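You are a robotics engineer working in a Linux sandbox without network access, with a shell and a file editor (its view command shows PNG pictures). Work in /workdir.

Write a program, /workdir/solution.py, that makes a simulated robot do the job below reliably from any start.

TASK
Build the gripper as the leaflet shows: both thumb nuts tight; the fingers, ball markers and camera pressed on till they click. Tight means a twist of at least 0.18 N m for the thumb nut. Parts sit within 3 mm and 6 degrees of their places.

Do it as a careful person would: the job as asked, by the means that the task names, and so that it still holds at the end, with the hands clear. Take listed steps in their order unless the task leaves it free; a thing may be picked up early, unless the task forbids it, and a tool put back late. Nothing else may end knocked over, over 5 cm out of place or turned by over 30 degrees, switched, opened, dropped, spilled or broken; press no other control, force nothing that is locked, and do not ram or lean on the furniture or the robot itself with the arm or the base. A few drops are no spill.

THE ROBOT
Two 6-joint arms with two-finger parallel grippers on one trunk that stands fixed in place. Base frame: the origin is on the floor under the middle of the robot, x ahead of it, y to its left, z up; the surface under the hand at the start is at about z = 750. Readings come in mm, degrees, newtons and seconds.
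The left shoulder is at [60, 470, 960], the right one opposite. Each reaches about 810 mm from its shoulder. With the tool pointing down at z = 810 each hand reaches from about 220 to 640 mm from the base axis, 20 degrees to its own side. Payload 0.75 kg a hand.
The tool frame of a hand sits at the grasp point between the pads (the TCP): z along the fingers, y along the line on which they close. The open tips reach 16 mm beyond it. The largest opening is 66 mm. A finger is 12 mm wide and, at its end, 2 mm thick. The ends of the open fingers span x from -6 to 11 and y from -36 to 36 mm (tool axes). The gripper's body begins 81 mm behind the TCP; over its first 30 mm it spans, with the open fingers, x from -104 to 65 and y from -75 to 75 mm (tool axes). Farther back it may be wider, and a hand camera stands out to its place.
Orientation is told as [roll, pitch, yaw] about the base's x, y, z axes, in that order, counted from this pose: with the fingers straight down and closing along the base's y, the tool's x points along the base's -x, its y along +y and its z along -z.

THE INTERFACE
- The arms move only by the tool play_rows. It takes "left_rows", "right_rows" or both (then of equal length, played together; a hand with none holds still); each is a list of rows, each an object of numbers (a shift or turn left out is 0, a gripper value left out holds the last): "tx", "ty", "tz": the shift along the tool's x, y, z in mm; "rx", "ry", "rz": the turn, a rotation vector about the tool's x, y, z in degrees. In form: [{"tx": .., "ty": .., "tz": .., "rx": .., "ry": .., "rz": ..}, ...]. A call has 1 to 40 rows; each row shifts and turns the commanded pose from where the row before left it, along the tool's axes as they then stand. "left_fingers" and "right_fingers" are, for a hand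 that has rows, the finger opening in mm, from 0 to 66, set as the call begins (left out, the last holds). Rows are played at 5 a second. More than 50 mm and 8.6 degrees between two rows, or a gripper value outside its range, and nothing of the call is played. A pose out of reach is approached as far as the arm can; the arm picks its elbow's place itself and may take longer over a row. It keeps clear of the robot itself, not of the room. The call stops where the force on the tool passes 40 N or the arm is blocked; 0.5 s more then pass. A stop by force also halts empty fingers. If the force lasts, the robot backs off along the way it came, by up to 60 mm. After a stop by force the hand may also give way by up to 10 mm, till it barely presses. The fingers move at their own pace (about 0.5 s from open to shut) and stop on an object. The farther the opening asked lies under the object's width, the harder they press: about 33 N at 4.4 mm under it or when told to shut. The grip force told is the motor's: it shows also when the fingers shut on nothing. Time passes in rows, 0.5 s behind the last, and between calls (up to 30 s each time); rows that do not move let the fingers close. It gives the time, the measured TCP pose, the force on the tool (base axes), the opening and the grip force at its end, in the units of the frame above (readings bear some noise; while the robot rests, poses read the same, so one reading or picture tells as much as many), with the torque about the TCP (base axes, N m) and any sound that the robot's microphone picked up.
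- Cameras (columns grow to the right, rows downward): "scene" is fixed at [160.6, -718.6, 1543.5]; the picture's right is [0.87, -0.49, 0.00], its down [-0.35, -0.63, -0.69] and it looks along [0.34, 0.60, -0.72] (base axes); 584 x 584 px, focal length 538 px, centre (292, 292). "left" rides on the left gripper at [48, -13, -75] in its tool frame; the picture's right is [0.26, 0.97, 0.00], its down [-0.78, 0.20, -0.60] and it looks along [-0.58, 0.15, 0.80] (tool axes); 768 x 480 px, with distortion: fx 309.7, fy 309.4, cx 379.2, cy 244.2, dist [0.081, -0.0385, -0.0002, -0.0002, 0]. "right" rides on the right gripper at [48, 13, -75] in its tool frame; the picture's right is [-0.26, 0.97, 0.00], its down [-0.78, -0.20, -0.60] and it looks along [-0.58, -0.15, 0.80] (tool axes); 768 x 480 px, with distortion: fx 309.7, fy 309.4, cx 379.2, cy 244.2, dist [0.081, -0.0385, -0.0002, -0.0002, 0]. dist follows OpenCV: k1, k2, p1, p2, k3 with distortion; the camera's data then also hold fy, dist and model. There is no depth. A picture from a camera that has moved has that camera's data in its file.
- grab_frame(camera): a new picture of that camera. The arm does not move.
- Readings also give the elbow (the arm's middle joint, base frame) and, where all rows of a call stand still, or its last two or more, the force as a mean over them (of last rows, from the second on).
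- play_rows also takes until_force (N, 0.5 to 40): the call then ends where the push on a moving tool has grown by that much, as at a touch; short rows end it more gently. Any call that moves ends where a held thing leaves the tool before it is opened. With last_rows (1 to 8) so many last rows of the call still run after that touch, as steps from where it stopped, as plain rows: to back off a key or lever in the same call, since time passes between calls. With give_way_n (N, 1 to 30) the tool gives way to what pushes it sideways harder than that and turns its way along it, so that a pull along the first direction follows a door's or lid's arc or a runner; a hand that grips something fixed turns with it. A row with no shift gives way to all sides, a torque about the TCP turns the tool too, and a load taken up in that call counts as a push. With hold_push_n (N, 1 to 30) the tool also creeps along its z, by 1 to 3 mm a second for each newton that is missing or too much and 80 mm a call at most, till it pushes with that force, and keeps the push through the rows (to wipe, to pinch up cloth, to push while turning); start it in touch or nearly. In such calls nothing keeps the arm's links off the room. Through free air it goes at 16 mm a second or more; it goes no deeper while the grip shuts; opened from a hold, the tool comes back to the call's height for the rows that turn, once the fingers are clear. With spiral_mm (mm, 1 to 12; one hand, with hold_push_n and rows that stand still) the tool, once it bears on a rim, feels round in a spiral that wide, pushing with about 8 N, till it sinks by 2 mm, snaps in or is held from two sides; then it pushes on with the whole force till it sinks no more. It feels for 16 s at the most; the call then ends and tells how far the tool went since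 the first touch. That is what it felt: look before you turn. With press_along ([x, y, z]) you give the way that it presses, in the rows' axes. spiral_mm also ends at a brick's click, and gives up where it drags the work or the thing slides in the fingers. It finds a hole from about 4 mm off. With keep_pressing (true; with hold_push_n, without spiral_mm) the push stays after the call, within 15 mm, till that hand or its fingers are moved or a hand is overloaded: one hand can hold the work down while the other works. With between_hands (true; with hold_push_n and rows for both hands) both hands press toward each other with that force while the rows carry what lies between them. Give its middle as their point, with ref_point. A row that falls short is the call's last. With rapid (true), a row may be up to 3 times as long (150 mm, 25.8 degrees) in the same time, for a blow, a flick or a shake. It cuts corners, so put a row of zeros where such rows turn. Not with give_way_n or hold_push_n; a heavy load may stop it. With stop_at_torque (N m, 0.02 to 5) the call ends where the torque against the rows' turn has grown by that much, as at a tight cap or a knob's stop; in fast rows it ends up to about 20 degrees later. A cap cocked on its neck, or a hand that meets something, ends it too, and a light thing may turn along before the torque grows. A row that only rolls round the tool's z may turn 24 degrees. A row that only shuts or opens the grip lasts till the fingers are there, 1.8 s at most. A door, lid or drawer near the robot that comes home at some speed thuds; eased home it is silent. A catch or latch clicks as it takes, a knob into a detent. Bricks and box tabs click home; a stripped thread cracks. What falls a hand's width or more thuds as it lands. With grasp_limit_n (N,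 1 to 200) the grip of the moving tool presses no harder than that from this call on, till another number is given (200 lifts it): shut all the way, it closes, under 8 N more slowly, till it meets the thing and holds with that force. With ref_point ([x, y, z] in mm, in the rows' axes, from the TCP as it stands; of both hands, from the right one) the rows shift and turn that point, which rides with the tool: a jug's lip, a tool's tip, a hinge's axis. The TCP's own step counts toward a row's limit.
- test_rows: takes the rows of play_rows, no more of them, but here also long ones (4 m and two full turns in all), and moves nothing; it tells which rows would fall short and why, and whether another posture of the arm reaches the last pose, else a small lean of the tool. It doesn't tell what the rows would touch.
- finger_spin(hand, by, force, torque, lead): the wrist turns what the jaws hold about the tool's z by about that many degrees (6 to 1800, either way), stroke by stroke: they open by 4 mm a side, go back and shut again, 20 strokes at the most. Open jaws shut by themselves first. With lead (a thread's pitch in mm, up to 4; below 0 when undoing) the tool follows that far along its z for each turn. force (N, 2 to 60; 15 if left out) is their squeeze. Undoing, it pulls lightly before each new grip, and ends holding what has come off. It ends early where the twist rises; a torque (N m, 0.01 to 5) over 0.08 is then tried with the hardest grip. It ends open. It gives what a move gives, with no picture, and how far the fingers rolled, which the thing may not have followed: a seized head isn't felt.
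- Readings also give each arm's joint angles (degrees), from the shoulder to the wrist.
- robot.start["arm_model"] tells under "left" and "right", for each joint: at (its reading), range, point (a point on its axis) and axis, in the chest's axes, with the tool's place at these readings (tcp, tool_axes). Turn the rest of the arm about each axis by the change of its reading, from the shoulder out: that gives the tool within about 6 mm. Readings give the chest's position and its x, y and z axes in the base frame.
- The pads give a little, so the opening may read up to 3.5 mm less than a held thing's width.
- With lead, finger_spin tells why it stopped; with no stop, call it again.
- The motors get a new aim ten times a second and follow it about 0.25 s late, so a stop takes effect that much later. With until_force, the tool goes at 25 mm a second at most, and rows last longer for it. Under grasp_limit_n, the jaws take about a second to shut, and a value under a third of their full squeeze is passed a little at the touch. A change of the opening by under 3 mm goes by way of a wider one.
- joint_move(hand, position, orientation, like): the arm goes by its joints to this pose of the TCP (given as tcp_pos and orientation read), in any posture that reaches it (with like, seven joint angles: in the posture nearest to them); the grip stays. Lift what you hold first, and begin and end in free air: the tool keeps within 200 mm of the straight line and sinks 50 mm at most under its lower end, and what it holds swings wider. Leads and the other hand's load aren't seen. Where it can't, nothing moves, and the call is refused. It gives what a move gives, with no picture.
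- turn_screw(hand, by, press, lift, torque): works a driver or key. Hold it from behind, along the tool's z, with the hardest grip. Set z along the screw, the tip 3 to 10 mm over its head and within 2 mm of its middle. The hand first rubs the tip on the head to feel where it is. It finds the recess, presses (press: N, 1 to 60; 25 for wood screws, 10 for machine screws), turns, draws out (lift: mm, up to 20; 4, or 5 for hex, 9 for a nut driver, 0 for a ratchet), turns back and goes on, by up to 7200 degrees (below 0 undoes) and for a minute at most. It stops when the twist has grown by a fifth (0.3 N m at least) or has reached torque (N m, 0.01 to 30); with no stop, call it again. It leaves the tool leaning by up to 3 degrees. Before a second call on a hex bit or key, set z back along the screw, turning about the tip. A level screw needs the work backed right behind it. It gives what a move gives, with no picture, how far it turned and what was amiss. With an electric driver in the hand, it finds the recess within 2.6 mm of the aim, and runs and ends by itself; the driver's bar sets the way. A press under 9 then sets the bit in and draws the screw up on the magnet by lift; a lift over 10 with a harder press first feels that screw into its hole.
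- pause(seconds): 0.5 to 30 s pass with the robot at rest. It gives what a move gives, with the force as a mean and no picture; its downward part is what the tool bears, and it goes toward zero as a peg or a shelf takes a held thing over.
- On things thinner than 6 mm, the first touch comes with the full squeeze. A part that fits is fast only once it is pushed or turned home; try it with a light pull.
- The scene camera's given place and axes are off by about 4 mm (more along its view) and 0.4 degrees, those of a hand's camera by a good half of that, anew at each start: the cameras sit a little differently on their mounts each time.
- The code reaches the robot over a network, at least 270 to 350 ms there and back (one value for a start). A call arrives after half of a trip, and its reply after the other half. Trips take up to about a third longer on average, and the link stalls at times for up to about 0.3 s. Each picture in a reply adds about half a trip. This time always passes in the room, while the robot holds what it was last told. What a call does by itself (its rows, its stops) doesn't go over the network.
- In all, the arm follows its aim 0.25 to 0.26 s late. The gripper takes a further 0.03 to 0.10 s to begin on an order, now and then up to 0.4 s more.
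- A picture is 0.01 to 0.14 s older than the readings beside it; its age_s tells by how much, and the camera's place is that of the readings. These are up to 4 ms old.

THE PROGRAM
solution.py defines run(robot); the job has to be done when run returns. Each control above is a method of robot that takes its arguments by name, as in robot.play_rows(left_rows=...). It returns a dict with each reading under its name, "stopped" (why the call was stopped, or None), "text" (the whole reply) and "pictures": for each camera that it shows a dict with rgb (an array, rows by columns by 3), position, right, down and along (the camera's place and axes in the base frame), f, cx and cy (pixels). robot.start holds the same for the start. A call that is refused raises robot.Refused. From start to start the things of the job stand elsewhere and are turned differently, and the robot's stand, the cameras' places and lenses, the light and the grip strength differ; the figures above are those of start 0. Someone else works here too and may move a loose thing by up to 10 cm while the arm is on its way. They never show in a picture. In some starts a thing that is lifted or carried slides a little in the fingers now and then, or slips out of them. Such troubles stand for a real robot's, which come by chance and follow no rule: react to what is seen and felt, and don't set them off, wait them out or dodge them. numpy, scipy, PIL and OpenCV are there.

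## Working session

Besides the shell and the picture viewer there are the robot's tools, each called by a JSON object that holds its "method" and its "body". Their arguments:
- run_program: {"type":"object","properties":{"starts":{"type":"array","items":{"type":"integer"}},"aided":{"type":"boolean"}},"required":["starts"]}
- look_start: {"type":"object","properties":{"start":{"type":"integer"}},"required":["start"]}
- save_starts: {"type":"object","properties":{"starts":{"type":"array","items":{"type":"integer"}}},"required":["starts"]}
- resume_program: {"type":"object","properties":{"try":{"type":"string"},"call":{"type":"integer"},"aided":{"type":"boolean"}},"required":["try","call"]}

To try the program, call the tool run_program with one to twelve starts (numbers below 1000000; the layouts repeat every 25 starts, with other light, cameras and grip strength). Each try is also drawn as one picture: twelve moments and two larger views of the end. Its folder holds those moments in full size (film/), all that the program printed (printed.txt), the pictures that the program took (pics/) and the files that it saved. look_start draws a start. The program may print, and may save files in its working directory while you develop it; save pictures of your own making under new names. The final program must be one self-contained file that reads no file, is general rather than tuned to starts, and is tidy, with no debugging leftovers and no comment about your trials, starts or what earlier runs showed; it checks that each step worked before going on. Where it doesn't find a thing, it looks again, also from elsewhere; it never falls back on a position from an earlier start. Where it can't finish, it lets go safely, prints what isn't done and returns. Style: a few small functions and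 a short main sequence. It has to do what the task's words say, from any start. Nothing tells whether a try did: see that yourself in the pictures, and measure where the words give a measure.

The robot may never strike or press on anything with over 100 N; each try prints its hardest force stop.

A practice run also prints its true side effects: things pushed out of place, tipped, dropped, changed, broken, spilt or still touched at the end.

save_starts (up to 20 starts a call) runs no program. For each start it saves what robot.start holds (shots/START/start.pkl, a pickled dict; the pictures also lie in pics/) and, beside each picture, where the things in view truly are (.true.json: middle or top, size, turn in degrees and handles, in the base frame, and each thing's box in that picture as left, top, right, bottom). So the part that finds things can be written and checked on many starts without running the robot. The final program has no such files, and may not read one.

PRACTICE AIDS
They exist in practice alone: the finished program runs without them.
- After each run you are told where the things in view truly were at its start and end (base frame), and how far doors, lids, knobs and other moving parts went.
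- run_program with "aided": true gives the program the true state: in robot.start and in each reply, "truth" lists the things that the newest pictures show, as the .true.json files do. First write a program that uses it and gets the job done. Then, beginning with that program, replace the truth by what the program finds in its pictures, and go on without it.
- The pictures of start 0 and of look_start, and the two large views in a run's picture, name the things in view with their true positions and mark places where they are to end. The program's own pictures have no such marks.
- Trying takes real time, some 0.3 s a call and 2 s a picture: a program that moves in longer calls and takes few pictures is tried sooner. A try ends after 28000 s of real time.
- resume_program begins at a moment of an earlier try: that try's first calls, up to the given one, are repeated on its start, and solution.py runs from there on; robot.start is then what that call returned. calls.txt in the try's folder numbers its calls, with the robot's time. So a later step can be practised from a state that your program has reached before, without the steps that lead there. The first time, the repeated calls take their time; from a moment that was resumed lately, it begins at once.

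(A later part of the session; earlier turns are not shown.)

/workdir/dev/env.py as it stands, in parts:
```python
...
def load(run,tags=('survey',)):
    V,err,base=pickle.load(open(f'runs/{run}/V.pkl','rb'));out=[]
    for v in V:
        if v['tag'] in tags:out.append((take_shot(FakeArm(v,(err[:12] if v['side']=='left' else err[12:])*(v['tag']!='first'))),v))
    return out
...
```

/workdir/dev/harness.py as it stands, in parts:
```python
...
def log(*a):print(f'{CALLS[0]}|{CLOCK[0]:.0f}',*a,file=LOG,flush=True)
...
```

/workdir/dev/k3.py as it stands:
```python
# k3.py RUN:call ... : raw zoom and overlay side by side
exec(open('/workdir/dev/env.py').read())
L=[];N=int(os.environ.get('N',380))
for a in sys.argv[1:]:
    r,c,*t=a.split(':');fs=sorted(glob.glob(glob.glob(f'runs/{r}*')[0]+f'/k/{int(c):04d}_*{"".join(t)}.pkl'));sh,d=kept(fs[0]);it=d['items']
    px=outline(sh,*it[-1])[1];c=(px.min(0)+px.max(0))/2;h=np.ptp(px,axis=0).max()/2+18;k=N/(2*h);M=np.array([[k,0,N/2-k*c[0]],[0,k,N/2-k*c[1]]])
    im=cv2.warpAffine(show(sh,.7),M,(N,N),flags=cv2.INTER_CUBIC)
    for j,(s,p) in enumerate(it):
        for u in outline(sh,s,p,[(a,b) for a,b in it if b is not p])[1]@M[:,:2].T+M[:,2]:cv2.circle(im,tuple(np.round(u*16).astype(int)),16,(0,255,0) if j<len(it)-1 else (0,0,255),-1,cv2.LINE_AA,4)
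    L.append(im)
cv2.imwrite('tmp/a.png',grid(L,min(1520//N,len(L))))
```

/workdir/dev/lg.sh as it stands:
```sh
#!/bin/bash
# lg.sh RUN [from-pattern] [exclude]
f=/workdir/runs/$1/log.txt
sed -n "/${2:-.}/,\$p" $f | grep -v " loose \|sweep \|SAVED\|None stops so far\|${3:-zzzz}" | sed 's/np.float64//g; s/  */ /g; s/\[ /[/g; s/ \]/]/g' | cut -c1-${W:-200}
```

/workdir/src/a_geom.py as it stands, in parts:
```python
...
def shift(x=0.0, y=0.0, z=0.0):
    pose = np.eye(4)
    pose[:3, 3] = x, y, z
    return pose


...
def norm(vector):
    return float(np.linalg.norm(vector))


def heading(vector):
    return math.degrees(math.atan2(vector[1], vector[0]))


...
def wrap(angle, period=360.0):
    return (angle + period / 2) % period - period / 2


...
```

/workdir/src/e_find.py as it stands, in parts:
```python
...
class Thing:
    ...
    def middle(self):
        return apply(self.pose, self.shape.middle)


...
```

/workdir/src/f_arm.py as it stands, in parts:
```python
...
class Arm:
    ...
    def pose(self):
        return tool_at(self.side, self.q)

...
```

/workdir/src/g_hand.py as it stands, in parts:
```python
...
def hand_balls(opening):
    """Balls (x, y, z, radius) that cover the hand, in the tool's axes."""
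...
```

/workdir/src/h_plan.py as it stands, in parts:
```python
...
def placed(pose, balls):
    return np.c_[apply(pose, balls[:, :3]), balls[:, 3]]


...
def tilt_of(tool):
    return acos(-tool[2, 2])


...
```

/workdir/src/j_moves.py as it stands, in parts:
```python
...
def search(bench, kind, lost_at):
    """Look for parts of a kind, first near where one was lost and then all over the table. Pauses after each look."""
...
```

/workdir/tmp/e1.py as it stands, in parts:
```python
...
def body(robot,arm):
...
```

```bash
cd /workdir; dev/lg.sh 019_start0 . "> pause" | cut -d' ' -f2- | head -66; dev/lg.sh 019_start1 . "> pause\|pic" | cut -d' ' -f2- | head -52
```

```text
hold cmd [0. 0. 0. 0. 0. 0.] pose [-0.01 1.28 0.46 -0.01 0.1 -0.01] joints [-0.03 1.26 0.46 0.01 0.13 -0.02] tcp [-1.48 3.54 -14.49]
hold cmd [0. 0. 0. 0. 0. 0.] pose [-0. 1.3 0.41 -0.01 0.14 -0.] joints [-0.03 1.26 0.46 0.01 0.13 -0.02] tcp [-1.48 3.44 -14.39]
hold cmd [0. 0. 0. 0. 0. 0.] pose [-0.01 1.32 0.33 -0.01 0.2 -0.01] joints [-0.03 1.26 0.46 0.01 0.13 -0.02] tcp [-1.38 3.34 -14.19]
j4 cmd [0. 0. 0. 0. 0.12 0.] pose [-0.01 1.32 0.33 -0.01 0.2 -0.01] joints [-0.03 1.26 0.46 0.01 0.13 -0.02] tcp [-1.38 3.34 -14.19]
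j4 cmd [0. 0. 0. 0. 0.24 0.] pose [0. 1.31 0.35 -0.01 0.19 0.] joints [-0.03 1.26 0.46 0.01 0.13 -0.02] tcp [-1.48 3.34 -14.19]
j4 cmd [0. 0. 0. 0. 0.36 0.] pose [0.01 1.32 0.35 0.08 0.38 -0.01] joints [-0.03 1.26 0.46 0.11 0.33 -0.02] tcp [-2.08 3.84 -14.29]
j4 cmd [0. 0. 0. 0. 0.48 0.] pose [0. 1.3 0.38 0.08 0.38 -0.01] joints [-0.03 1.26 0.46 0.11 0.33 -0.02] tcp [-2.08 3.94 -14.19]
j4 cmd [0. 0. 0. 0. 0.6 0.] pose [0. 1.3 0.38 0.08 0.38 -0.01] joints [-0.03 1.26 0.46 0.11 0.33 -0.02] tcp [-2.08 3.94 -14.19]
j4 cmd [0. 0. 0. 0. 0.72 0.] pose [0.01 1.29 0.4 0.08 0.37 -0.] joints [-0.03 1.26 0.46 0.11 0.33 -0.02] tcp [-2.18 3.94 -14.19]
j4 cmd [0. 0. 0. 0. 0.84 0.] pose [0.02 1.27 0.38 -0.07 1.1 0.03] joints [-0.03 1.26 0.46 0.01 1.03 -0.02] tcp [-2.78 6.34 -13.89]
j4 cmd [0. 0. 0. 0. 0.96 0.] pose [0.03 1.22 0.44 -0.06 0.98 0.04] joints [-0.03 1.26 0.36 0.01 1.03 -0.02] tcp [-2.78 6.14 -13.79]
pic ['stopped', 'text', 'taken', 'pictures'] [237.7 -47.5 964.4] [-0.57 0.82 0.02] [-0.01 1.23 0.4 -0.04 0.97 -0.03]
pause cmd [0. 0. 0. 0. 0.96 0.] pose [0.02 1.29 0.24 -0.06 1.12 0.03] joints [-0.03 1.26 0.26 0.01 1.03 -0.02] tcp [-2.58 5.84 -13.39]
pic ['stopped', 'text', 'taken', 'pictures'] [237.7 -47.7 964.8] [-0.57 0.82 0.02] [-0. 1.22 0.34 -0.05 0.97 -0.02]
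pause cmd [0. 0. 0. 0. 0.96 0.] pose [0.02 1.19 0.36 -0.05 0.99 0.03] joints [0.07 1.26 0.26 0.01 1.03 -0.02] tcp [-2.58 5.84 -13.09]
j4 cmd [0. 0. 0. 0. 0.84 0.] pose [0.02 1.19 0.35 -0.05 1.01 0.03] joints [0.07 1.26 0.26 0.01 1.13 -0.02] tcp [-2.58 5.84 -12.99]
j4 cmd [0. 0. 0. 0. 0.72 0.] pose [0.02 1.21 0.31 -0.05 1.03 0.03] joints [0.07 1.26 0.16 0.01 1.13 -0.02] tcp [-2.58 5.74 -12.99]
j4 cmd [0. 0. 0. 0. 0.6 0.] pose [0.02 1.3 0.16 0.18 0.6 -0.01] joints [0.07 1.26 0.26 0.21 0.53 -0.02] tcp [-2.48 3.54 -13.09]
j4 cmd [0. 0. 0. 0. 0.48 0.] pose [0.02 1.28 0.2 0.18 0.58 -0.02] joints [0.07 1.26 0.26 0.21 0.53 -0.02] tcp [-2.48 3.64 -13.09]
j4 cmd [0. 0. 0. 0. 0.36 0.] pose [0.01 1.26 0.25 0.18 0.55 -0.02] joints [-0.03 1.26 0.26 0.21 0.53 -0.02] tcp [-2.48 3.74 -13.19]
j4 cmd [0. 0. 0. 0. 0.24 0.] pose [0.04 1.25 0.31 0.1 0.2 0.02] joints [-0.03 1.26 0.26 0.21 0.23 -0.02] tcp [-2.08 2.84 -13.39]
j4 cmd [0. 0. 0. 0. 0.12 0.] pose [0.05 1.22 0.31 0.09 0.43 0.03] joints [-0.03 1.26 0.26 0.21 0.43 -0.02] tcp [-2.38 3.54 -13.09]
j4 cmd [0. 0. 0. 0. 0. 0.] pose [0.04 1.22 0.28 0.09 0.45 0.02] joints [-0.03 1.26 0.26 0.21 0.43 -0.02] tcp [-2.28 3.54 -12.99]
j4 cmd [0. 0. 0. 0. -0.12 0.] pose [0.03 1.25 0.21 0.09 0.5 0.01] joints [-0.03 1.26 0.26 0.21 0.43 -0.02] tcp [-2.18 3.44 -12.89]
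j4 cmd [0. 0. 0. 0. -0.24 0.] pose [0.03 1.29 0.13 -0.28 0. -0.02] joints [-0.03 1.26 0.26 -0.19 -0.07 -0.02] tcp [-0.18 2.14 -12.89]
j4 cmd [0. 0. 0. 0. -0.36 0.] pose [0.03 1.29 0.16 -0.28 -0.12 -0.02] joints [-0.03 1.26 0.26 -0.19 -0.17 -0.02] tcp [-0.08 1.84 -12.99]
j4 cmd [0. 0. 0. 0. -0.48 0.] pose [0.03 1.26 0.23 -0.28 -0.16 -0.01] joints [0.07 1.26 0.26 -0.19 -0.17 -0.02] tcp [-0.18 1.94 -13.09]
j4 cmd [0. 0. 0. 0. -0.6 0.] pose [0.05 1.2 0.58 -0.04 -0.93 0.06] joints [0.07 1.16 0.56 0.01 -0.87 -0.02] tcp [-0.58 0.44 -14.29]
j4 cmd [0. 0. 0. 0. -0.72 0.] pose [0.05 1.18 0.63 -0.04 -0.97 0.05] joints [0.07 1.16 0.56 0.01 -0.87 -0.02] tcp [-0.58 0.54 -14.39]
j4 cmd [0. 0. 0. 0. -0.6 0.] pose [0.05 1.15 0.69 -0.04 -0.99 0.06] joints [0.07 1.16 0.66 0.01 -0.97 -0.02] tcp [-0.68 0.64 -14.39]
j4 cmd [0. 0. 0. 0. -0.48 0.] pose [0.05 1.22 0.58 -0.05 -0.86 0.06] joints [0.07 1.16 0.66 0.01 -0.97 -0.02] tcp [-0.68 0.74 -14.49]
j4 cmd [0. 0. 0. 0. -0.36 0.] pose [0.06 1.14 0.72 0.03 -0.61 0.05] joints [0.07 1.16 0.66 0.11 -0.57 -0.02] tcp [-1.58 1.84 -14.49]
j4 cmd [0. 0. 0. 0. -0.24 0.] pose [0.02 1.12 0.74 0.14 -0.6 -0.01] joints [0.07 1.16 0.66 0.11 -0.57 -0.02] tcp [-1.58 1.94 -14.39]
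j4 cmd [0. 0. 0. 0. -0.12 0.] pose [0.02 1.13 0.75 0.14 -0.62 -0.01] joints [0.07 1.16 0.76 0.11 -0.57 -0.02] tcp [-1.58 1.94 -14.49]
j4 cmd [0. 0. 0. 0. 0. 0.] pose [0.02 1.09 0.8 0.21 -0.23 -0.02] joints [-0.03 1.16 0.76 0.21 -0.17 -0.02] tcp [-2.48 3.24 -14.39]
j5 cmd [0. 0. 0. 0. 0. 0.2] pose [0.01 1.09 0.77 0.21 -0.2 -0.03] joints [-0.03 1.16 0.66 0.21 -0.17 -0.02] tcp [-2.38 3.24 -14.29]
j5 cmd [0. 0. 0. 0. 0. 0.4] pose [0.04 1.09 0.76 0.11 -0.19 0.12] joints [-0.03 1.16 0.66 0.21 -0.17 0.08] tcp [-2.28 3.24 -14.19]
j5 cmd [0. 0. 0. 0. 0. 0.6] pose [0.05 1.11 0.7 0.11 -0.16 0.13] joints [-0.03 1.16 0.66 0.21 -0.17 0.08] tcp [-2.28 3.14 -14.09]
j5 cmd [0. 0. 0. 0. 0. 0.8] pose [0.05 1.11 0.7 0.11 -0.16 0.13] joints [-0.03 1.16 0.66 0.21 -0.17 0.08] tcp [-2.28 3.14 -14.09]
j5 cmd [0. 0. 0. 0. 0. 1.] pose [0.02 1.1 0.7 0.11 -0.15 0.8] joints [-0.03 1.16 0.66 0.21 -0.17 0.68] tcp [-2.08 3.24 -13.99]
j5 cmd [0. 0. 0. 0. 0. 1.2] pose [0.02 1.1 0.7 0.11 -0.15 0.8] joints [-0.03 1.16 0.66 0.21 -0.17 0.68] tcp [-2.08 3.24 -13.99]
j5 cmd [0. 0. 0. 0. 0. 1.4] pose [0.02 1.1 0.7 0.11 -0.15 0.8] joints [-0.03 1.06 0.66 0.11 -0.17 0.68] tcp [-2.08 3.24 -13.99]
j5 cmd [0. 0. 0. 0. 0. 1.6] pose [0.01 1.1 0.67 0.11 -0.12 0.89] joints [-0.03 1.06 0.66 0.11 -0.17 0.88] tcp [-1.98 3.24 -13.89]
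pic ['stopped', 'text', 'taken', 'pictures'] [238.6 -49.8 964.8] [-0.59 0.81 -0.] [-0.01 1.06 0.69 0.08 -0.22 0.89]
pause cmd [0. 0. 0. 0. 0. 1.6] pose [0. 1.11 0.67 0.11 -0.22 0.98] joints [-0.03 1.06 0.66 0.11 -0.17 0.88] tcp [-1.78 2.94 -13.89]
pic ['stopped', 'text', 'taken', 'pictures'] [238.7 -49.9 964.9] [-0.59 0.81 -0.] [-0.02 1.07 0.65 0.08 -0.21 0.91]
pause cmd [0. 0. 0. 0. 0. 1.6] pose [0.03 1.11 0.65 0.01 -0.21 1.03] joints [-0.03 1.06 0.66 0.11 -0.17 0.88] tcp [-1.68 2.94 -13.79]
j5 cmd [0. 0. 0. 0. 0. 1.4] pose [0.03 1.11 0.65 0.01 -0.21 1.03] joints [-0.03 1.06 0.66 0.11 -0.17 0.88] tcp [-1.68 2.94 -13.79]
j5 cmd [0. 0. 0. 0. 0. 1.2] pose [0.04 1.12 0.6 0.01 -0.17 1.03] joints [-0.03 1.06 0.66 0.11 -0.17 0.88] tcp [-1.68 2.84 -13.69]
j5 cmd [0. 0. 0. 0. 0. 1.] pose [0.02 1.11 0.62 0.01 -0.18 1.02] joints [-0.03 1.06 0.66 0.11 -0.17 0.88] tcp [-1.58 2.94 -13.69]
j5 cmd [0. 0. 0. 0. 0. 0.8] pose [0.02 1.14 0.55 0.01 -0.14 1.01] joints [-0.03 1.06 0.66 0.11 -0.17 0.88] tcp [-1.48 2.84 -13.59]
j5 cmd [0. 0. 0. 0. 0. 0.6] pose [0.02 1.08 0.56 0.09 0.31 0.7] joints [-0.03 1.06 0.56 0.21 0.23 0.68] tcp [-2.38 4.14 -13.09]
j5 cmd [0. 0. 0. 0. 0. 0.4] pose [0.02 1.05 0.43 0.1 0.37 0.71] joints [-0.03 1.06 0.46 0.21 0.33 0.68] tcp [-2.28 3.74 -12.19]
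j5 cmd [0. 0. 0. 0. 0. 0.2] pose [0.02 1.07 0.38 0.1 0.3 0.6] joints [-0.03 1.06 0.46 0.21 0.23 0.48] tcp [-2.08 3.34 -12.09]
j5 cmd [0. 0. 0. 0. 0. 0.] pose [0.01 1.1 0.43 0.11 0.13 0.39] joints [-0.03 1.06 0.46 0.21 0.13 0.28] tcp [-1.88 3.04 -12.59]
j5 cmd [0. 0. 0. 0. 0. -0.2] pose [0.01 1.07 0.48 0.11 0. 0.39] joints [-0.03 1.06 0.46 0.21 0.03 0.28] tcp [-1.78 2.84 -12.59]
j5 cmd [0. 0. 0. 0. 0. -0.4] pose [-0.01 1.05 0.54 0.13 -0.23 -0.33] joints [-0.03 1.06 0.46 0.11 -0.17 -0.32] tcp [-1.48 2.34 -12.69]
j5 cmd [0. 0. 0. 0. 0. -0.6] pose [0. 1.04 0.56 0.13 -0.24 -0.32] joints [-0.03 1.06 0.46 0.11 -0.17 -0.32] tcp [-1.58 2.34 -12.69]
j5 cmd [0. 0. 0. 0. 0. -0.8] pose [0. 1.01 0.6 0.13 -0.26 -0.32] joints [-0.03 1.06 0.46 0.11 -0.17 -0.42] tcp [-1.58 2.44 -12.69]
j5 cmd [0. 0. 0. 0. 0. -1.] pose [0. 1.02 0.61 0.13 -0.27 -0.32] joints [-0.03 1.06 0.46 0.11 -0.17 -0.42] tcp [-1.58 2.44 -12.79]
j5 cmd [0. 0. 0. 0. 0. -1.2] pose [0. 1.02 0.58 0.22 -0.03 -1.14] joints [-0.03 1.06 0.46 0.31 0.03 -1.12] tcp [-2.18 2.94 -12.59]
j5 cmd [0. 0. 0. 0. 0. -1.] pose [-0.02 1.08 0.48 0.24 -0.19 -1.16] joints [-0.03 1.06 0.46 0.31 -0.17 -1.12] tcp [-1.68 2.14 -12.69]
j5 cmd [0. 0. 0. 0. 0. -0.8] pose [-0.02 1.08 0.56 0.24 -0.27 -1.16] joints [-0.03 1.06 0.56 0.31 -0.27 -1.12] tcp [-1.68 2.24 -13.09]
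j5 cmd [0. 0. 0. 0. 0. -0.6] pose [0.01 1.03 0.68 -0.19 -0.17 -0.65] joints [-0.03 1.06 0.66 -0.19 -0.17 -0.72] tcp [-0.98 3.44 -13.19]
j5 cmd [0. 0. 0. 0. 0. -0.4] pose [0.02 1.05 0.62 -0.09 -0.02 -0.67] joints [-0.03 1.06 0.56 -0.09 -0.07 -0.72] tcp [-1.38 3.54 -13.09]
j5 cmd [0. 0. 0. 0. 0. -0.2] pose [0.02 1.08 0.54 -0.02 0.33 -0.57] joints [-0.03 1.06 0.56 0.01 0.33 -0.62] tcp [-2.08 4.24 -12.99]
hold cmd [0. 0. 0. 0. 0. 0.] pose [0.04 1.17 0.56 -0.12 0.2 0.06] joints [0.01 1.17 0.53 -0.01 0.15 -0.1] tcp [-1.78 4.12 -14.02]
hold cmd [0. 0. 0. 0. 0. 0.] pose [0.03 1.2 0.49 -0.12 0.25 0.05] joints [0.01 1.17 0.53 -0.01 0.25 -0.1] tcp [-1.68 4.02 -13.92]
hold cmd [0. 0. 0. 0. 0. 0.] pose [0.02 1.23 0.41 -0.12 0.31 0.05] joints [0.01 1.17 0.53 -0.01 0.25 -0.1] tcp [-1.58 3.92 -13.72]
j2 cmd [0. 0. 0.2 0. 0. 0.] pose [0.03 1.21 0.45 -0.1 0.08 0.05] joints [0.01 1.17 0.53 -0.01 0.05 -0.1] tcp [-1.38 3.32 -13.82]
j2 cmd [0. 0. 0.4 0. 0. 0.] pose [0.01 1.21 0.72 -0.1 -0.18 0.03] joints [0.01 1.17 0.73 -0.01 -0.15 -0.1] tcp [-1.38 3.62 -15.12]
j2 cmd [0. 0. 0.6 0. 0. 0.] pose [0.02 1.11 0.93 -0.12 -0.1 0.05] joints [0.01 1.17 0.83 -0.01 -0.05 -0.1] tcp [-1.88 4.62 -15.32]
j2 cmd [0. 0. 0.8 0. 0. 0.] pose [0.03 1.17 0.84 -0.12 0.03 0.06] joints [0.01 1.17 0.83 -0.01 -0.05 -0.1] tcp [-1.98 4.72 -15.42]
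j2 cmd [0. 0. 1. 0. 0. 0.] pose [-0. 1.16 1.44 -0.05 -0.16 0.01] joints [0.01 1.17 1.43 -0.01 -0.15 -0.1] tcp [-2.78 6.62 -18.42]
j2 cmd [0. 0. 1.2 0. 0. 0.] pose [0.04 1.17 1.75 -0.06 -0.27 0.05] joints [0.01 1.17 1.83 -0.01 -0.35 -0.1] tcp [-3.48 7.42 -20.02]
j2 cmd [0. 0. 1.4 0. 0. 0.] pose [0.05 1.19 1.75 -0.09 0.11 0.07] joints [0.01 1.17 1.83 -0.01 0.05 -0.1] tcp [-4.08 8.62 -20.22]
j2 cmd [0. 0. 1.6 0. 0. 0.] pose [-0. 1.1 2.17 -0.09 -0.22 0.02] joints [0.01 1.17 2.13 -0.01 -0.15 -0.1] tcp [-3.88 9.42 -21.52]
pause cmd [0. 0. 1.6 0. 0. 0.] pose [0. 1.09 2.24 -0.1 -0.19 0.03] joints [0.01 1.07 2.23 -0.01 -0.25 -0.1] tcp [-4.08 9.82 -21.82]
pause cmd [0. 0. 1.6 0. 0. 0.] pose [0.03 1.05 2.35 -0.1 -0.26 0.05] joints [0.01 1.07 2.33 -0.01 -0.25 -0.1] tcp [-4.38 9.92 -22.02]
j2 cmd [0. 0. 1.4 0. 0. 0.] pose [-0.01 1.1 2.27 -0.01 -0.02 -0.] joints [0.01 1.07 2.33 -0.01 -0.05 -0.1] tcp [-4.58 10.42 -22.02]
j2 cmd [0. 0. 1.2 0. 0. 0.] pose [0.03 1.07 2.28 -0.11 -0.11 0.06] joints [0.01 1.07 2.23 -0.01 -0.15 -0.1] tcp [-4.48 10.12 -21.82]
j2 cmd [0. 0. 1. 0. 0. 0.] pose [0.04 1.04 2.16 -0.1 -0.06 0.06] joints [0.01 1.07 2.13 -0.01 0.05 -0.1] tcp [-4.38 9.72 -20.92]
j2 cmd [0. 0. 0.8 0. 0. 0.] pose [0.03 1.04 1.73 -0.08 0.08 0.05] joints [0.01 1.07 1.73 -0.01 0.15 -0.1] tcp [-3.78 8.32 -18.72]
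j2 cmd [0. 0. 0.6 0. 0. 0.] pose [0.04 1.13 1.53 -0.08 0.19 0.06] joints [0.01 1.07 1.63 -0.01 0.05 -0.1] tcp [-3.68 7.92 -18.52]
j2 cmd [0. 0. 0.4 0. 0. 0.] pose [0.03 1.08 1.21 -0.04 0.06 0.04] joints [0.01 1.07 1.23 -0.01 0.05 -0.1] tcp [-2.88 6.12 -16.42]
j2 cmd [0. 0. 0.2 0. 0. 0.] pose [-0. 1.06 1.26 -0.01 -0.37 0.] joints [0.01 1.07 1.23 -0.01 -0.35 -0.1] tcp [-2.18 5.02 -16.52]
j2 cmd [0. 0. 0. 0. 0. 0.] pose [0.01 1.1 1.1 -0.03 -0.04 0.01] joints [0.01 1.07 1.13 -0.01 -0.05 -0.1] tcp [-2.38 5.42 -16.02]
j2 cmd [0. 0. -0.2 0. 0. 0.] pose [0. 1.12 0.96 -0.02 -0.03 0.01] joints [0.01 1.07 1.03 0.09 -0.05 -0.1] tcp [-2.18 4.92 -15.52]
j2 cmd [0. 0. -0.4 0. 0. 0.] pose [-0.01 1.07 0.58 0.01 -0. -0.01] joints [0.01 1.07 0.53 0.09 0.05 -0.1] tcp [-1.48 3.42 -13.12]
j2 cmd [0. 0. -0.6 0. 0. 0.] pose [0.01 1.07 0.34 0.01 0.14 0.] joints [0.01 1.07 0.33 0.09 0.15 -0.1] tcp [-1.38 2.82 -11.92]
j2 cmd [0. 0. -0.8 0. 0. 0.] pose [-0.02 1.1 0.15 0.04 -0. -0.03] joints [0.01 1.07 0.23 0.09 -0.05 -0.1] tcp [-0.68 1.72 -11.22]
j2 cmd [0. 0. -1. 0. 0. 0.] pose [-0.02 1.13 0.01 0.04 0.01 -0.03] joints [0.01 1.07 0.13 0.09 -0.05 -0.1] tcp [-0.48 1.22 -10.72]
j2 cmd [0. 0. -1.2 0. 0. 0.] pose [-0.02 1.1 -0.33 0.06 0.18 -0.03] joints [0.01 1.07 -0.27 0.09 0.15 -0.1] tcp [-0.18 0.32 -8.72]
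j2 cmd [0. 0. -1. 0. 0. 0.] pose [-0.04 1.07 -0.34 0.07 0.02 -0.05] joints [0.01 1.07 -0.37 0.09 0.05 -0.1] tcp [0.22 -0.18 -8.32]
j2 cmd [0. 0. -0.8 0. 0. 0.] pose [-0.04 1.12 -0.41 0.08 -0.05 -0.06] joints [0.01 1.07 -0.37 0.09 -0.15 -0.1] tcp [0.42 -0.68 -8.42]
j2 cmd [0. 0. -0.6 0. 0. 0.] pose [-0.01 1.07 -0.15 0.08 -0.27 -0.03] joints [0.01 1.07 -0.17 0.09 -0.25 -0.1] tcp [0.02 -0.48 -9.32]
j2 cmd [0. 0. -0.4 0. 0. 0.] pose [-0.02 1.05 0.03 0.06 -0.23 -0.04] joints [0.01 1.07 0.03 0.09 -0.15 -0.1] tcp [-0.18 0.42 -10.12]
j2 cmd [0. 0. -0.2 0. 0. 0.] pose [-0.02 1.09 0.31 0.04 -0.25 -0.02] joints [0.01 1.07 0.33 0.09 -0.35 -0.1] tcp [-0.68 1.52 -11.92]
j2 cmd [0. 0. 0. 0. 0. 0.] pose [-0.01 1.04 0.42 0.04 -0.31 -0.02] joints [0.01 1.07 0.43 0.09 -0.35 -0.1] tcp [-0.78 1.72 -12.02]
j1 cmd [0. 0.2 0. 0. 0. 0.] pose [-0. 1.08 0.41 0.04 -0.24 -0.01] joints [0.01 1.07 0.43 0.09 -0.25 -0.1] tcp [-0.98 1.92 -12.32]
j1 cmd [0. 0.4 0. 0. 0. 0.] pose [-0.02 1.08 0.56 0.04 -0.39 -0.03] joints [0.01 1.07 0.63 0.09 -0.45 -0.1] tcp [-0.88 2.12 -13.12]
j1 cmd [0. 0.6 0. 0. 0. 0.] pose [-0.02 1.36 0.54 -0.04 0.35 -0.02] joints [0.01 1.37 0.53 -0.01 0.35 -0.1] tcp [-1.78 4.82 -15.62]
j1 cmd [0. 0.8 0. 0. 0. 0.] pose [-0.01 1.38 0.52 -0.01 0.05 -0.01] joints [0.01 1.37 0.53 -0.01 0.05 -0.1] tcp [-1.48 3.72 -15.72]
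j1 cmd [0. 1. 0. 0. 0. 0.] pose [-0.01 1.44 0.7 -0. -0.39 -0.01] joints [0.01 1.37 0.83 -0.01 -0.45 -0.1] tcp [-1.28 3.12 -17.22]
j1 cmd [0. 1.2 0. 0. 0. 0.] pose [0.02 1.77 0.76 -0.15 -0.09 -0.05] joints [0.01 1.77 0.83 -0.11 -0.15 -0.1] tcp [-1.78 4.82 -20.62]
j1 cmd [0. 1.4 0. 0. 0. 0.] pose [0.03 1.71 0.9 -0.12 -0.57 -0.05] joints [0.01 1.77 0.83 -0.11 -0.45 -0.1] tcp [-1.48 3.72 -20.82]
j1 cmd [0. 1.6 0. 0. 0. 0.] pose [0.01 1.84 0.96 0.06 -0.45 0.] joints [0.01 1.87 0.83 0.09 -0.35 -0.1] tcp [-2.28 4.32 -22.32]
pause cmd [0. 1.6 0. 0. 0. 0.] pose [0.01 1.93 0.89 0.05 -0.37 0.] joints [0.01 1.97 0.83 0.09 -0.35 -0.1] tcp [-2.28 4.42 -22.82]
pause cmd [0. 1.6 0. 0. 0. 0.] pose [-0. 2.03 0.8 0.04 -0.27 -0.01] joints [0.01 1.97 0.83 0.09 -0.35 -0.1] tcp [-2.18 4.52 -23.22]
j1 cmd [0. 1.4 0. 0. 0. 0.] pose [-0. 1.98 0.9 0.04 -0.23 -0.01] joints [0.01 1.97 0.83 0.09 -0.15 -0.1] tcp [-2.38 5.02 -23.32]
j1 cmd [0. 1.2 0. 0. 0. 0.] pose [-0.01 1.99 0.88 0.04 -0.22 -0.02] joints [0.01 1.97 0.83 0.09 -0.15 -0.1] tcp [-2.28 5.02 -23.32]
j1 cmd [0. 1. 0. 0. 0. 0.] pose [-0.01 2.06 0.73 0.02 0.07 -0.02] joints [0.01 2.07 0.83 0.09 0.05 -0.1] tcp [-2.38 5.42 -23.12]
j1 cmd [0. 0.8 0. 0. 0. 0.] pose [-0.03 2.01 0.75 0.04 -0.11 -0.03] joints [0.01 1.97 0.73 0.09 -0.05 -0.1] tcp [-2.08 4.92 -22.82]
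j1 cmd [0. 0.6 0. 0. 0. 0.] pose [-0.02 2.06 0.64 0.03 0.05 -0.02] joints [0.01 1.97 0.73 0.09 -0.05 -0.1] tcp [-2.18 5.02 -22.72]
j1 cmd [0. 0.4 0. 0. 0. 0.] pose [-0.03 1.98 0.78 0.04 -0.11 -0.04] joints [0.01 1.97 0.73 0.09 -0.05 -0.1] tcp [-2.08 5.02 -22.72]
j1 cmd [0. 0.2 0. 0. 0. 0.] pose [-0.01 2. 0.66 0.05 -0.21 -0.02] joints [0.01 1.97 0.73 0.09 -0.25 -0.1] tcp [-1.98 4.12 -22.32]
j1 cmd [0. 0. 0. 0. 0. 0.] pose [-0.01 1.94 0.72 0.04 -0.11 -0.01] joints [0.01 1.97 0.73 0.09 -0.15 -0.1] tcp [-2.18 4.62 -22.02]
j1 cmd [0. -0.2 0. 0. 0. 0.] pose [-0.04 1.8 0.83 0.04 -0.07 -0.05] joints [0.01 1.87 0.73 0.09 0.05 -0.1] tcp [-2.08 5.12 -21.22]
```

```bash
cd /workdir; cat > tmp/q.py <<'E'
exec(open('/workdir/dev/env.py').read())
import re
D=[]
for s in (0,1):
    for side,T,t in pickle.load(open(f'runs/018_start{s}/body.pkl','rb')):
        m=re.search(r"\(row (\d+): the arm would meet the robot's body; short by ([\d.]+)",t)
        if m:
            k=int(m[1]);P=shift(-5*(k-1)+float(m[2]))@T
            if k>1:D.append((side,P,True))
            else:print('first',T[:3,3],round(tilt_of(T)),m[2])
        elif 'every row' in t:D.append((side,shift(-195)@T,False))
pickle.dump(D,open('tmp/body.pkl','wb'))
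for side,P,hit in sorted(D,key=lambda d:(d[1][2,3],d[1][1,3])):
    if hit and tilt_of(P)<1:print(side,P[:3,3].round(),'toolx',round(heading(P[:3,0])),'toward body',round(wrap(heading(P[:3,0])-heading(-P[:3,3]))))
print(len(D),sum(d[2] for d in D))
E
python tmp/q.py
```

```text
right [ 222. -184.  775.] toolx -163 toward body 57
right [ 239. -184.  775.] toolx 81 toward body -61
right [ 218. -154.  775.] toolx -168 toward body 47
right [ 243. -148.  775.] toolx -61 toward body 151
right [ 244. -138.  775.] toolx -124 toward body 86
right [ 240. -135.  775.] toolx -50 toward body 159
right [ 238. -128.  775.] toolx -139 toward body 69
right [ 217. -109.  775.] toolx -168 toward body 38
right [243. -93. 775.] toolx 121 toward body -38
right [215. -82. 775.] toolx 169 toward body 10
right [223. -81. 775.] toolx -22 toward body 178
right [232. -76. 775.] toolx -34 toward body 164
left [242. -45. 775.] toolx 53 toward body -117
right [240. -41. 775.] toolx -46 toward body 143
left [242. -34. 775.] toolx 115 toward body -58
right [219. -21. 775.] toolx 165 toward body -10
left [241.   6. 775.] toolx -101 toward body 78
right [206.  11. 775.] toolx -179 toward body -2
right [223.  17. 775.] toolx -162 toward body 14
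right [212.  19. 775.] toolx -174 toward body 1
left [227.  22. 775.] toolx 156 toward body -30
left [212.  31. 775.] toolx -172 toward body 0
left [236.  33. 775.] toolx -140 toward body 32
left [242.  48. 775.] toolx 122 toward body -69
left [214.  65. 775.] toolx 10 toward body 173
left [219.  76. 775.] toolx -167 toward body -6
left [223.  80. 775.] toolx 161 toward body -39
left [240. 120. 775.] toolx 81 toward body -125
left [217. 122. 775.] toolx -169 toward body -18
left [239. 151. 775.] toolx 93 toward body -119
left [234. 155. 775.] toolx 147 toward body -67
left [233. 158. 775.] toolx -144 toward body 2
left [236. 203. 775.] toolx -143 toward body -3
right [ 200. -188.  800.] toolx -1 toward body -138
right [ 234. -186.  800.] toolx 124 toward body -17
right [ 235. -165.  800.] toolx 88 toward body -57
right [ 214. -165.  800.] toolx -162 toward body 56
right [ 235. -127.  800.] toolx -122 toward body 86
right [198. -72. 800.] toolx 179 toward body 19
right [234. -60. 800.] toolx -127 toward body 67
right [228. -48. 800.] toolx -38 toward body 154
right [232. -47. 800.] toolx -47 toward body 145
left [235. -17. 800.] toolx -117 toward body 67
right [236.  -7. 800.] toolx 109 toward body -70
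right [234.  -5. 800.] toolx -52 toward body 130
left [230.  -1. 800.] toolx 40 toward body -140
right [236.  26. 800.] toolx -76 toward body 98
left [233.  26. 800.] toolx 129 toward body -58
right [236.  33. 800.] toolx -119 toward body 53
right [237.  34. 800.] toolx -83 toward body 89
right [237.  34. 800.] toolx 102 toward body -86
right [218.  45. 800.] toolx 155 toward body -37
left [200.  50. 800.] toolx 176 toward body -18
left [237.  75. 800.] toolx -110 toward body 53
left [237.  77. 800.] toolx -109 toward body 53
left [237.  91. 800.] toolx 58 toward body -142
left [212. 120. 800.] toolx -162 toward body -11
left [232. 124. 800.] toolx 42 toward body -166
left [230. 125. 800.] toolx 138 toward body -71
left [238. 137. 800.] toolx 114 toward body -96
left [207. 152. 800.] toolx 169 toward body -47
left [235. 160. 800.] toolx -99 toward body 47
left [236. 160. 800.] toolx -81 toward body 65
left [213. 183. 800.] toolx -161 toward body -22
left [204. 186. 800.] toolx 173 toward body -50
right [ 192. -217.  830.] toolx -177 toward body 51
right [ 221. -199.  830.] toolx -89 toward body 133
right [ 214. -145.  830.] toolx 144 toward body -1
right [ 219. -144.  830.] toolx 129 toward body -18
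right [ 220. -134.  830.] toolx -68 toward body 143
right [ 217. -127.  830.] toolx -52 toward body 158
right [222. -62. 830.] toolx -99 toward body 97
left [206. -32. 830.] toolx 30 toward body -141
left [222. -31. 830.] toolx -88 toward body 100
right [217. -19. 830.] toolx 135 toward body -39
right [190.  -7. 830.] toolx -3 toward body 179
left [220.  -1. 830.] toolx 57 toward body -123
right [200.  -1. 830.] toolx -167 toward body 13
left [207.   8. 830.] toolx -156 toward body 22
right [208.   8. 830.] toolx -154 toward body 24
left [211.  14. 830.] toolx -151 toward body 26
left [219.  27. 830.] toolx 124 toward body -63
left [222.  28. 830.] toolx -116 toward body 57
left [195.  38. 830.] toolx 171 toward body -20
right [205.  46. 830.] toolx -158 toward body 10
right [221.  46. 830.] toolx -122 toward body 46
left [222.  64. 830.] toolx 115 toward body -81
left [222.  76. 830.] toolx -115 toward body 47
left [220.  91. 830.] toolx 56 toward body -146
left [222. 138. 830.] toolx -86 toward body 62
left [207. 142. 830.] toolx -153 toward body -7
left [199. 143. 830.] toolx 169 toward body -47
left [214. 188. 830.] toolx 41 toward body -180
left [191. 208. 830.] toolx 4 toward body 137
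388 197
```

```bash
cd /workdir; cat > tmp/q.py <<'E'
exec(open('/workdir/dev/env.py').read())
D=pickle.load(open('tmp/body.pkl','rb'));hit=np.array([d[2] for d in D])
for zc in (900,920,940,960,980,1000,1030):
    g=[]
    for side,P,h in D:
        B=placed(P,hand_balls(66));out=np.c_[B[:,0]-100,B[:,2]-zc];g.append((np.linalg.norm(out.clip(0),axis=1)+out.max(1).clip(None,0)-B[:,3]).min())
    g=np.array(g);print(zc,'hit',np.percentile(g[hit],[0,5,25,50,75,95,100]),'free',np.percentile(g[~hit],[0,5,25]))
E
python tmp/q.py
```

```text
900 hit [-13.3   25.01  43.77  56.75  66.63  78.99  83.91] free [-31.22  -2.    15.59]
920 hit [-22.08  20.79  42.25  55.16  66.02  78.99  83.91] free [-40.69 -12.64  10.47]
940 hit [-36.95  18.93  40.49  54.62  66.02  78.99  83.91] free [-60.69 -20.47   1.57]
960 hit [-40.23  16.16  40.49  54.47  65.75  78.99  83.91] free [-80.38 -28.54  -9.26]
980 hit [-60.23  14.45  40.01  54.47  65.64  78.99  83.91] free [-83.73 -35.84 -17.1 ]
1000 hit [-60.41  10.37  40.01  54.47  65.64  78.99  83.91] free [-83.73 -48.27 -22.  ]
1030 hit [-60.41   9.99  40.01  54.47  65.64  78.99  83.91] free [-98.84 -52.82 -27.73]
```

```bash
cd /workdir; cat > tmp/q.py <<'E'
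exec(open('/workdir/dev/env.py').read())
from scipy.optimize import least_squares
D=pickle.load(open('tmp/body.pkl','rb'));hit=np.array([d[2] for d in D]);P=np.array([d[1] for d in D])
def gap(p):
    X,Z,a,h,r,h2,r2,h3,r3,a3=p
    B=np.array([(0,a,-h,r),(0,-a,-h,r),(0,0,-h2,r2),(0,a3,-h3,r3),(0,-a3,-h3,r3)])
    W=np.einsum('nij,kj->nki',P[:,:3,:3],B[:,:3])+P[:,None,:3,3];out=np.stack([W[...,0]-X,W[...,2]-Z],-1)
    return (np.linalg.norm(out.clip(0),axis=2)+out.max(2).clip(None,0)-B[:,3]).min(1)
f=lambda p:np.where(hit,gap(p),np.minimum(gap(p),0))
for x0 in ((130,850,36,100,70,180,70,20,45,30),(150,870,36,100,50,160,50,30,35,30)):
    r=least_squares(f,x0,loss='soft_l1',f_scale=3);print(r.x.round(),np.percentile(gap(r.x)[hit],[0,5,25,50,75,95,100]),np.percentile(gap(r.x)[~hit],[0,5,25]))
g=gap(r.x)
for k in np.argsort(-g*hit)[:8]:print(round(g[k]),P[k,:3,3].round(),P[k,:3,2].round(2))
E
python tmp/q.py
```

```text
[ 325.  993.   34.   83. -111.  403.   41.    2. -134.   34.] [-9.61 -6.44 -1.99  0.42  1.51  7.27 52.61] [-3.37 11.44 22.69]
[249. 914.  35.  77. -37. 172.  11.   0. -58.  34.] [-39.85  -6.79  -1.79   0.12   1.69   6.55  33.13] [-1.14 13.39 24.2 ]
33 [278. 102. 775.] [-0.09 -0.76 -0.64]
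24 [318. 166. 800.] [ 0.48  0.14 -0.87]
24 [296.  24. 800.] [ 0.43  0.26 -0.87]
16 [251.  -4. 775.] [ 0.21 -0.14 -0.97]
15 [ 262. -211.  830.] [ 0.07 -0.76 -0.64]
15 [330.  67. 830.] [ 0.77  0.04 -0.64]
14 [ 266. -145.  800.] [ 0.48 -0.15 -0.87]
10 [224. 210. 830.] [ 0.26 -0.02 -0.97]
```

```bash
cd /workdir; python - <<'E'
import re,numpy as np,matplotlib
E
python - <<'E'
import re,numpy as np,cv2
im=np.full((900,1500,3),255,'u1');P=0
for s in (0,1,2):
    L=[l for l in open(f'/workdir/runs/019_start{s}/log.txt') if ' cmd ' in l]
    A=np.array([[np.array(x.split(),float) for x in re.findall(r'\[([^\]]*)\]',l)[:3]] for l in L])
    for half,j in enumerate({0:(4,5),1:(2,1),2:(3,0)}[s]):
        a=A[3+30*half:33+30*half];ox,oy=500*s,450*half;cv2.putText(im,f'joint{j+1}',(ox+10,oy+20),0,.6,(0,0,0))
        def pl(v,c,t=1):cv2.polylines(im,[np.c_[ox+10+16*np.arange(len(v)),oy+250-v*120].astype('i4')],False,c,t,cv2.LINE_AA)
        pl(a[:,0,j],(0,0,0));pl(0*a[:,0,j],(200,200,200))
        for k,c in enumerate(((255,0,0),(0,160,0),(0,0,255),(200,0,200),(0,170,220),(160,160,0))):pl((a[:,1,k]+a[:,2,k])/2-(0,1.15,.55,0,.05,0)[k],c,2 if k==j else 1)
cv2.imwrite('/workdir/tmp/a.png',im)
E
```

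```text
Traceback (most recent call last):
  File "<stdin>", line 1, in <module>
ModuleNotFoundError: No module named 'matplotlib'
```

View /workdir/tmp/a.png

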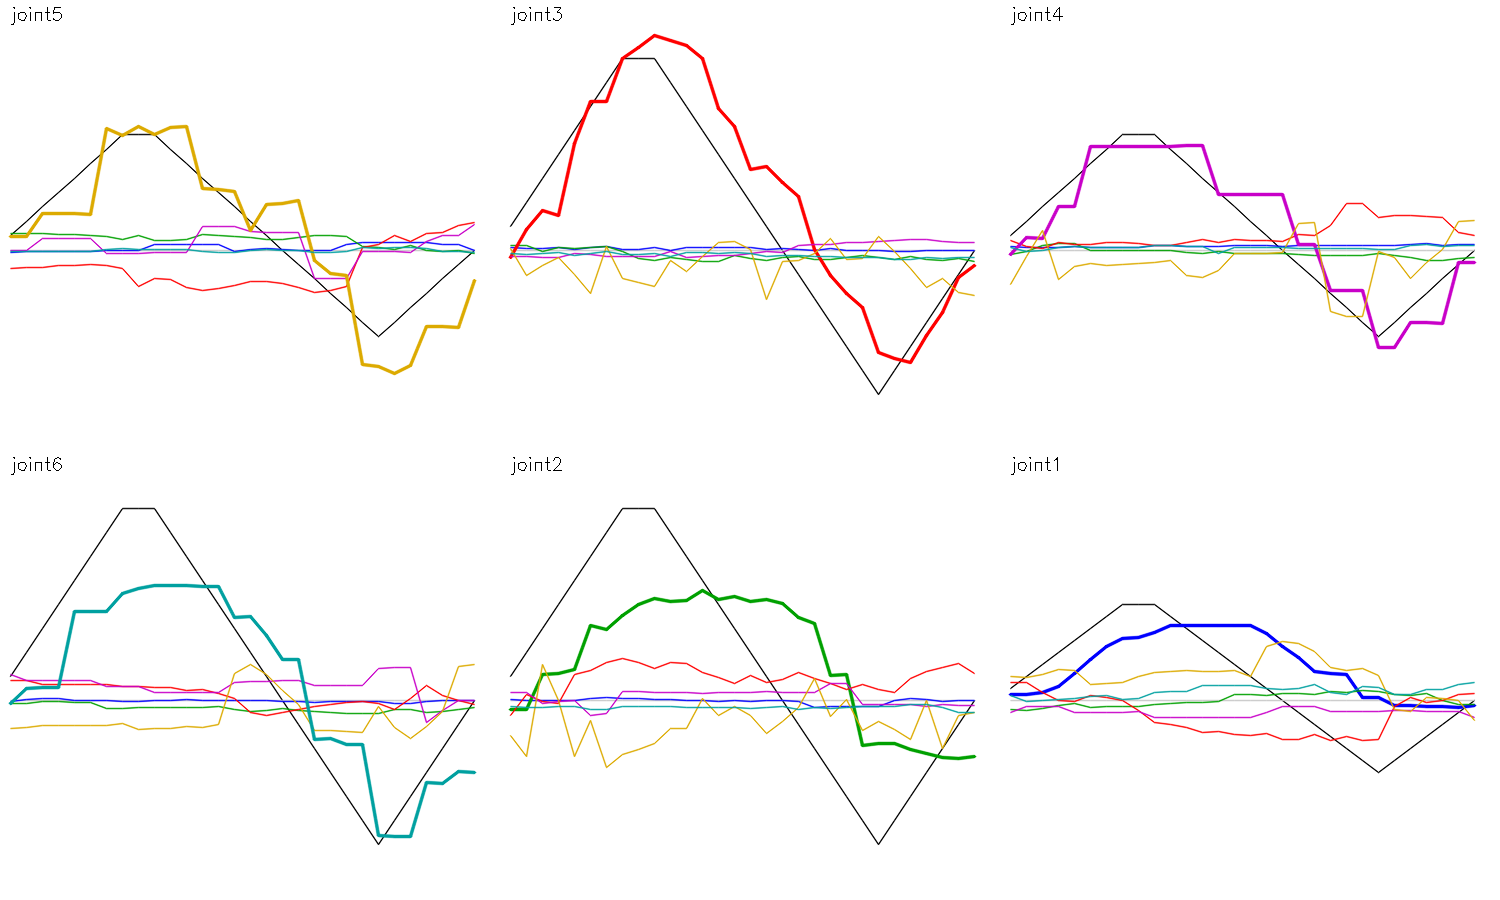

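```bash
cd /workdir; cat > tmp/q.py <<'E'
exec(open('/workdir/dev/p2.py').read().split('for r in sys')[0])
b=B('runs/017_start2/state_after4.pkl')
for t in b.loose:
    if t.score>.55:print(t.kind.name,round(t.score,2),t.middle.round(),t.pose[:3,2].round(1),round(heading(t.pose[:3,0])))
E
python tmp/q.py; N=500 python dev/k3.py 017_start2:141:refit; python - <<'E'
import cv2,glob
a=cv2.imread('/workdir/tmp/a.png');f=sorted(glob.glob('/workdir/runs/017_start2/k/0141.jpg'))[0];b=cv2.imread(f);s=cv2.imread('/workdir/shots/2/pics/000_scene.png')
import numpy as np
cv2.imwrite('/workdir/tmp/a.png',np.hstack([cv2.resize(b,(800,500)),cv2.resize(s[150:450,280:584],(500,500))]))
E
```

```text
camera 0.87 [ 541. -188.  769.] [0. 0. 1.] 97
cover 0.86 [538. 380. 768.] [0. 0. 1.] 89
ball marker 0.79 [ 531. -355.  776.] [ 0. -0.  1.] 0
finger 0.78 [ 777. -304.  780.] [-0. -0.  1.] 60
ball marker 0.77 [ 523. -317.  776.] [ 0. -0.  1.] 0
finger 0.77 [ 414. -210.  782.] [-0. -0.  1.] -20
thumb nut 0.77 [ 432. -386.  759.] [-0.  0.  1.] 0
motor 0.75 [491. 541. 777.] [0. 0. 1.] 25
pinion 0.72 [ 489. -184.  764.] [ 0. -0.  1.] 0
driver board 0.72 [469. 343. 767.] [-0.2 -0.   1. ] 91
thumb nut 0.67 [ 434. -488.  759.] [0. 0. 1.] 0
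rack 0.67 [696. 201. 760.] [-0.1 -1.  -0. ] -6
```

View /workdir/tmp/a.png

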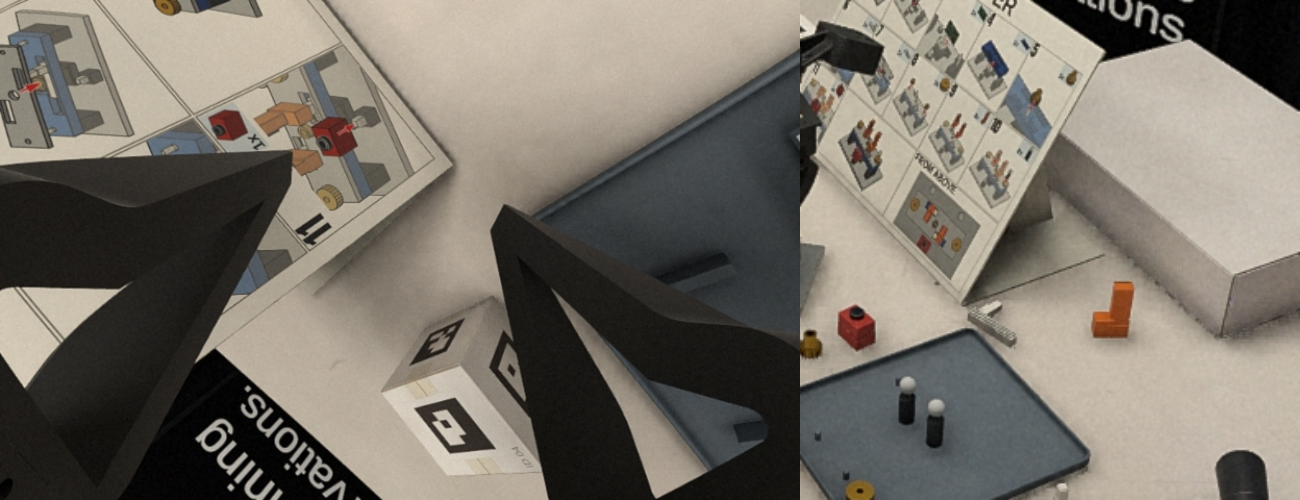

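```bash
cd /workdir; grep " load thumb\|at grasp" runs/017_start7/log.txt | tail -12 | cut -c1-150; ls runs/017_start7/k | grep -E "^01(6[7-9]|7|8)" | grep pkl | tr '\n' ' '; N=380 python dev/k3.py 017_start7:167:refit 017_start7:171:refit 017_start7:175:load 017_start7:184:refit; python - <<'E'
import cv2,numpy as np
a=cv2.imread('/workdir/tmp/a.png');b=cv2.imread('/workdir/runs/017_start7/k/0175.jpg');c=cv2.imread('/workdir/runs/017_start7/k/0164.jpg')
g=lambda x:(255*(x/255.)**.7).astype('u1')
L=[cv2.resize(g(b[130:430,200:580]),(760,600),interpolation=cv2.INTER_CUBIC),cv2.resize(g(c if c is not None else b),(760,600))]
cv2.imwrite('/workdir/tmp/a.png',np.vstack([a,np.hstack(L)]))
E
```

```text
296|705   at grasp [-0.88  0.11 -0.02 -0.04 -0.32 -0.32] gap 24.0 26
298|708   load thumb nut [0.52, 0.56] [-1.05  0.26  0.21  0.02 -1.4   0.01] gap 24.0
300|712   load thumb nut [0.49, 0.53] [-0.07 -0.01  0.1   0.03 -0.11  0.  ] gap 24.0
311|735   at grasp [ 0.71 -0.76  0.42  0.   -0.12 -0.09] gap 24.0 26
313|737   load thumb nut [0.49, 0.56] [-1.85  0.81  2.1  -0.76 -4.09 -0.09] gap 24.0
315|742   load thumb nut [0.54, 0.55] [-0.05 -0.03  0.12 -0.07 -0.06 -0.  ] gap 24.0
326|765   at grasp [-0.13 -0.75 -0.07  0.01 -0.05  0.02] gap 24.0 26
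328|767   load thumb nut [0.56, 0.61] [-0.95  0.52  0.83  0.02 -2.36  0.01] gap 24.0
330|772   load thumb nut [0.51, 0.57] [-0.76  0.29  1.25 -0.7  -1.66 -0.1 ] gap 24.0
341|795   at grasp [ 0.81 -0.25  0.89  0.    0.16 -0.51] gap 23.7 26
343|797   load thumb nut [0.54, 0.61] [-2.05  0.77  1.9  -0.79 -4.38 -0.1 ] gap 23.7
345|802   load thumb nut [0.63] [-0.02  0.05  0.14 -0.07 -0.09 -0.01] gap 23.7
0167_0077_refit.pkl 0171_0078_refit.pkl 0175_0079_load.pkl 0177_0080_load.pkl 0184_0081_refit.pkl 0188_0082_refit.pkl [ WARN:0@0.030] global loadsave.cpp:275 findDecoder imread_('/workdir/runs/017_start7/k/0164.jpg'): can't open/read file: check file path/integrity
```

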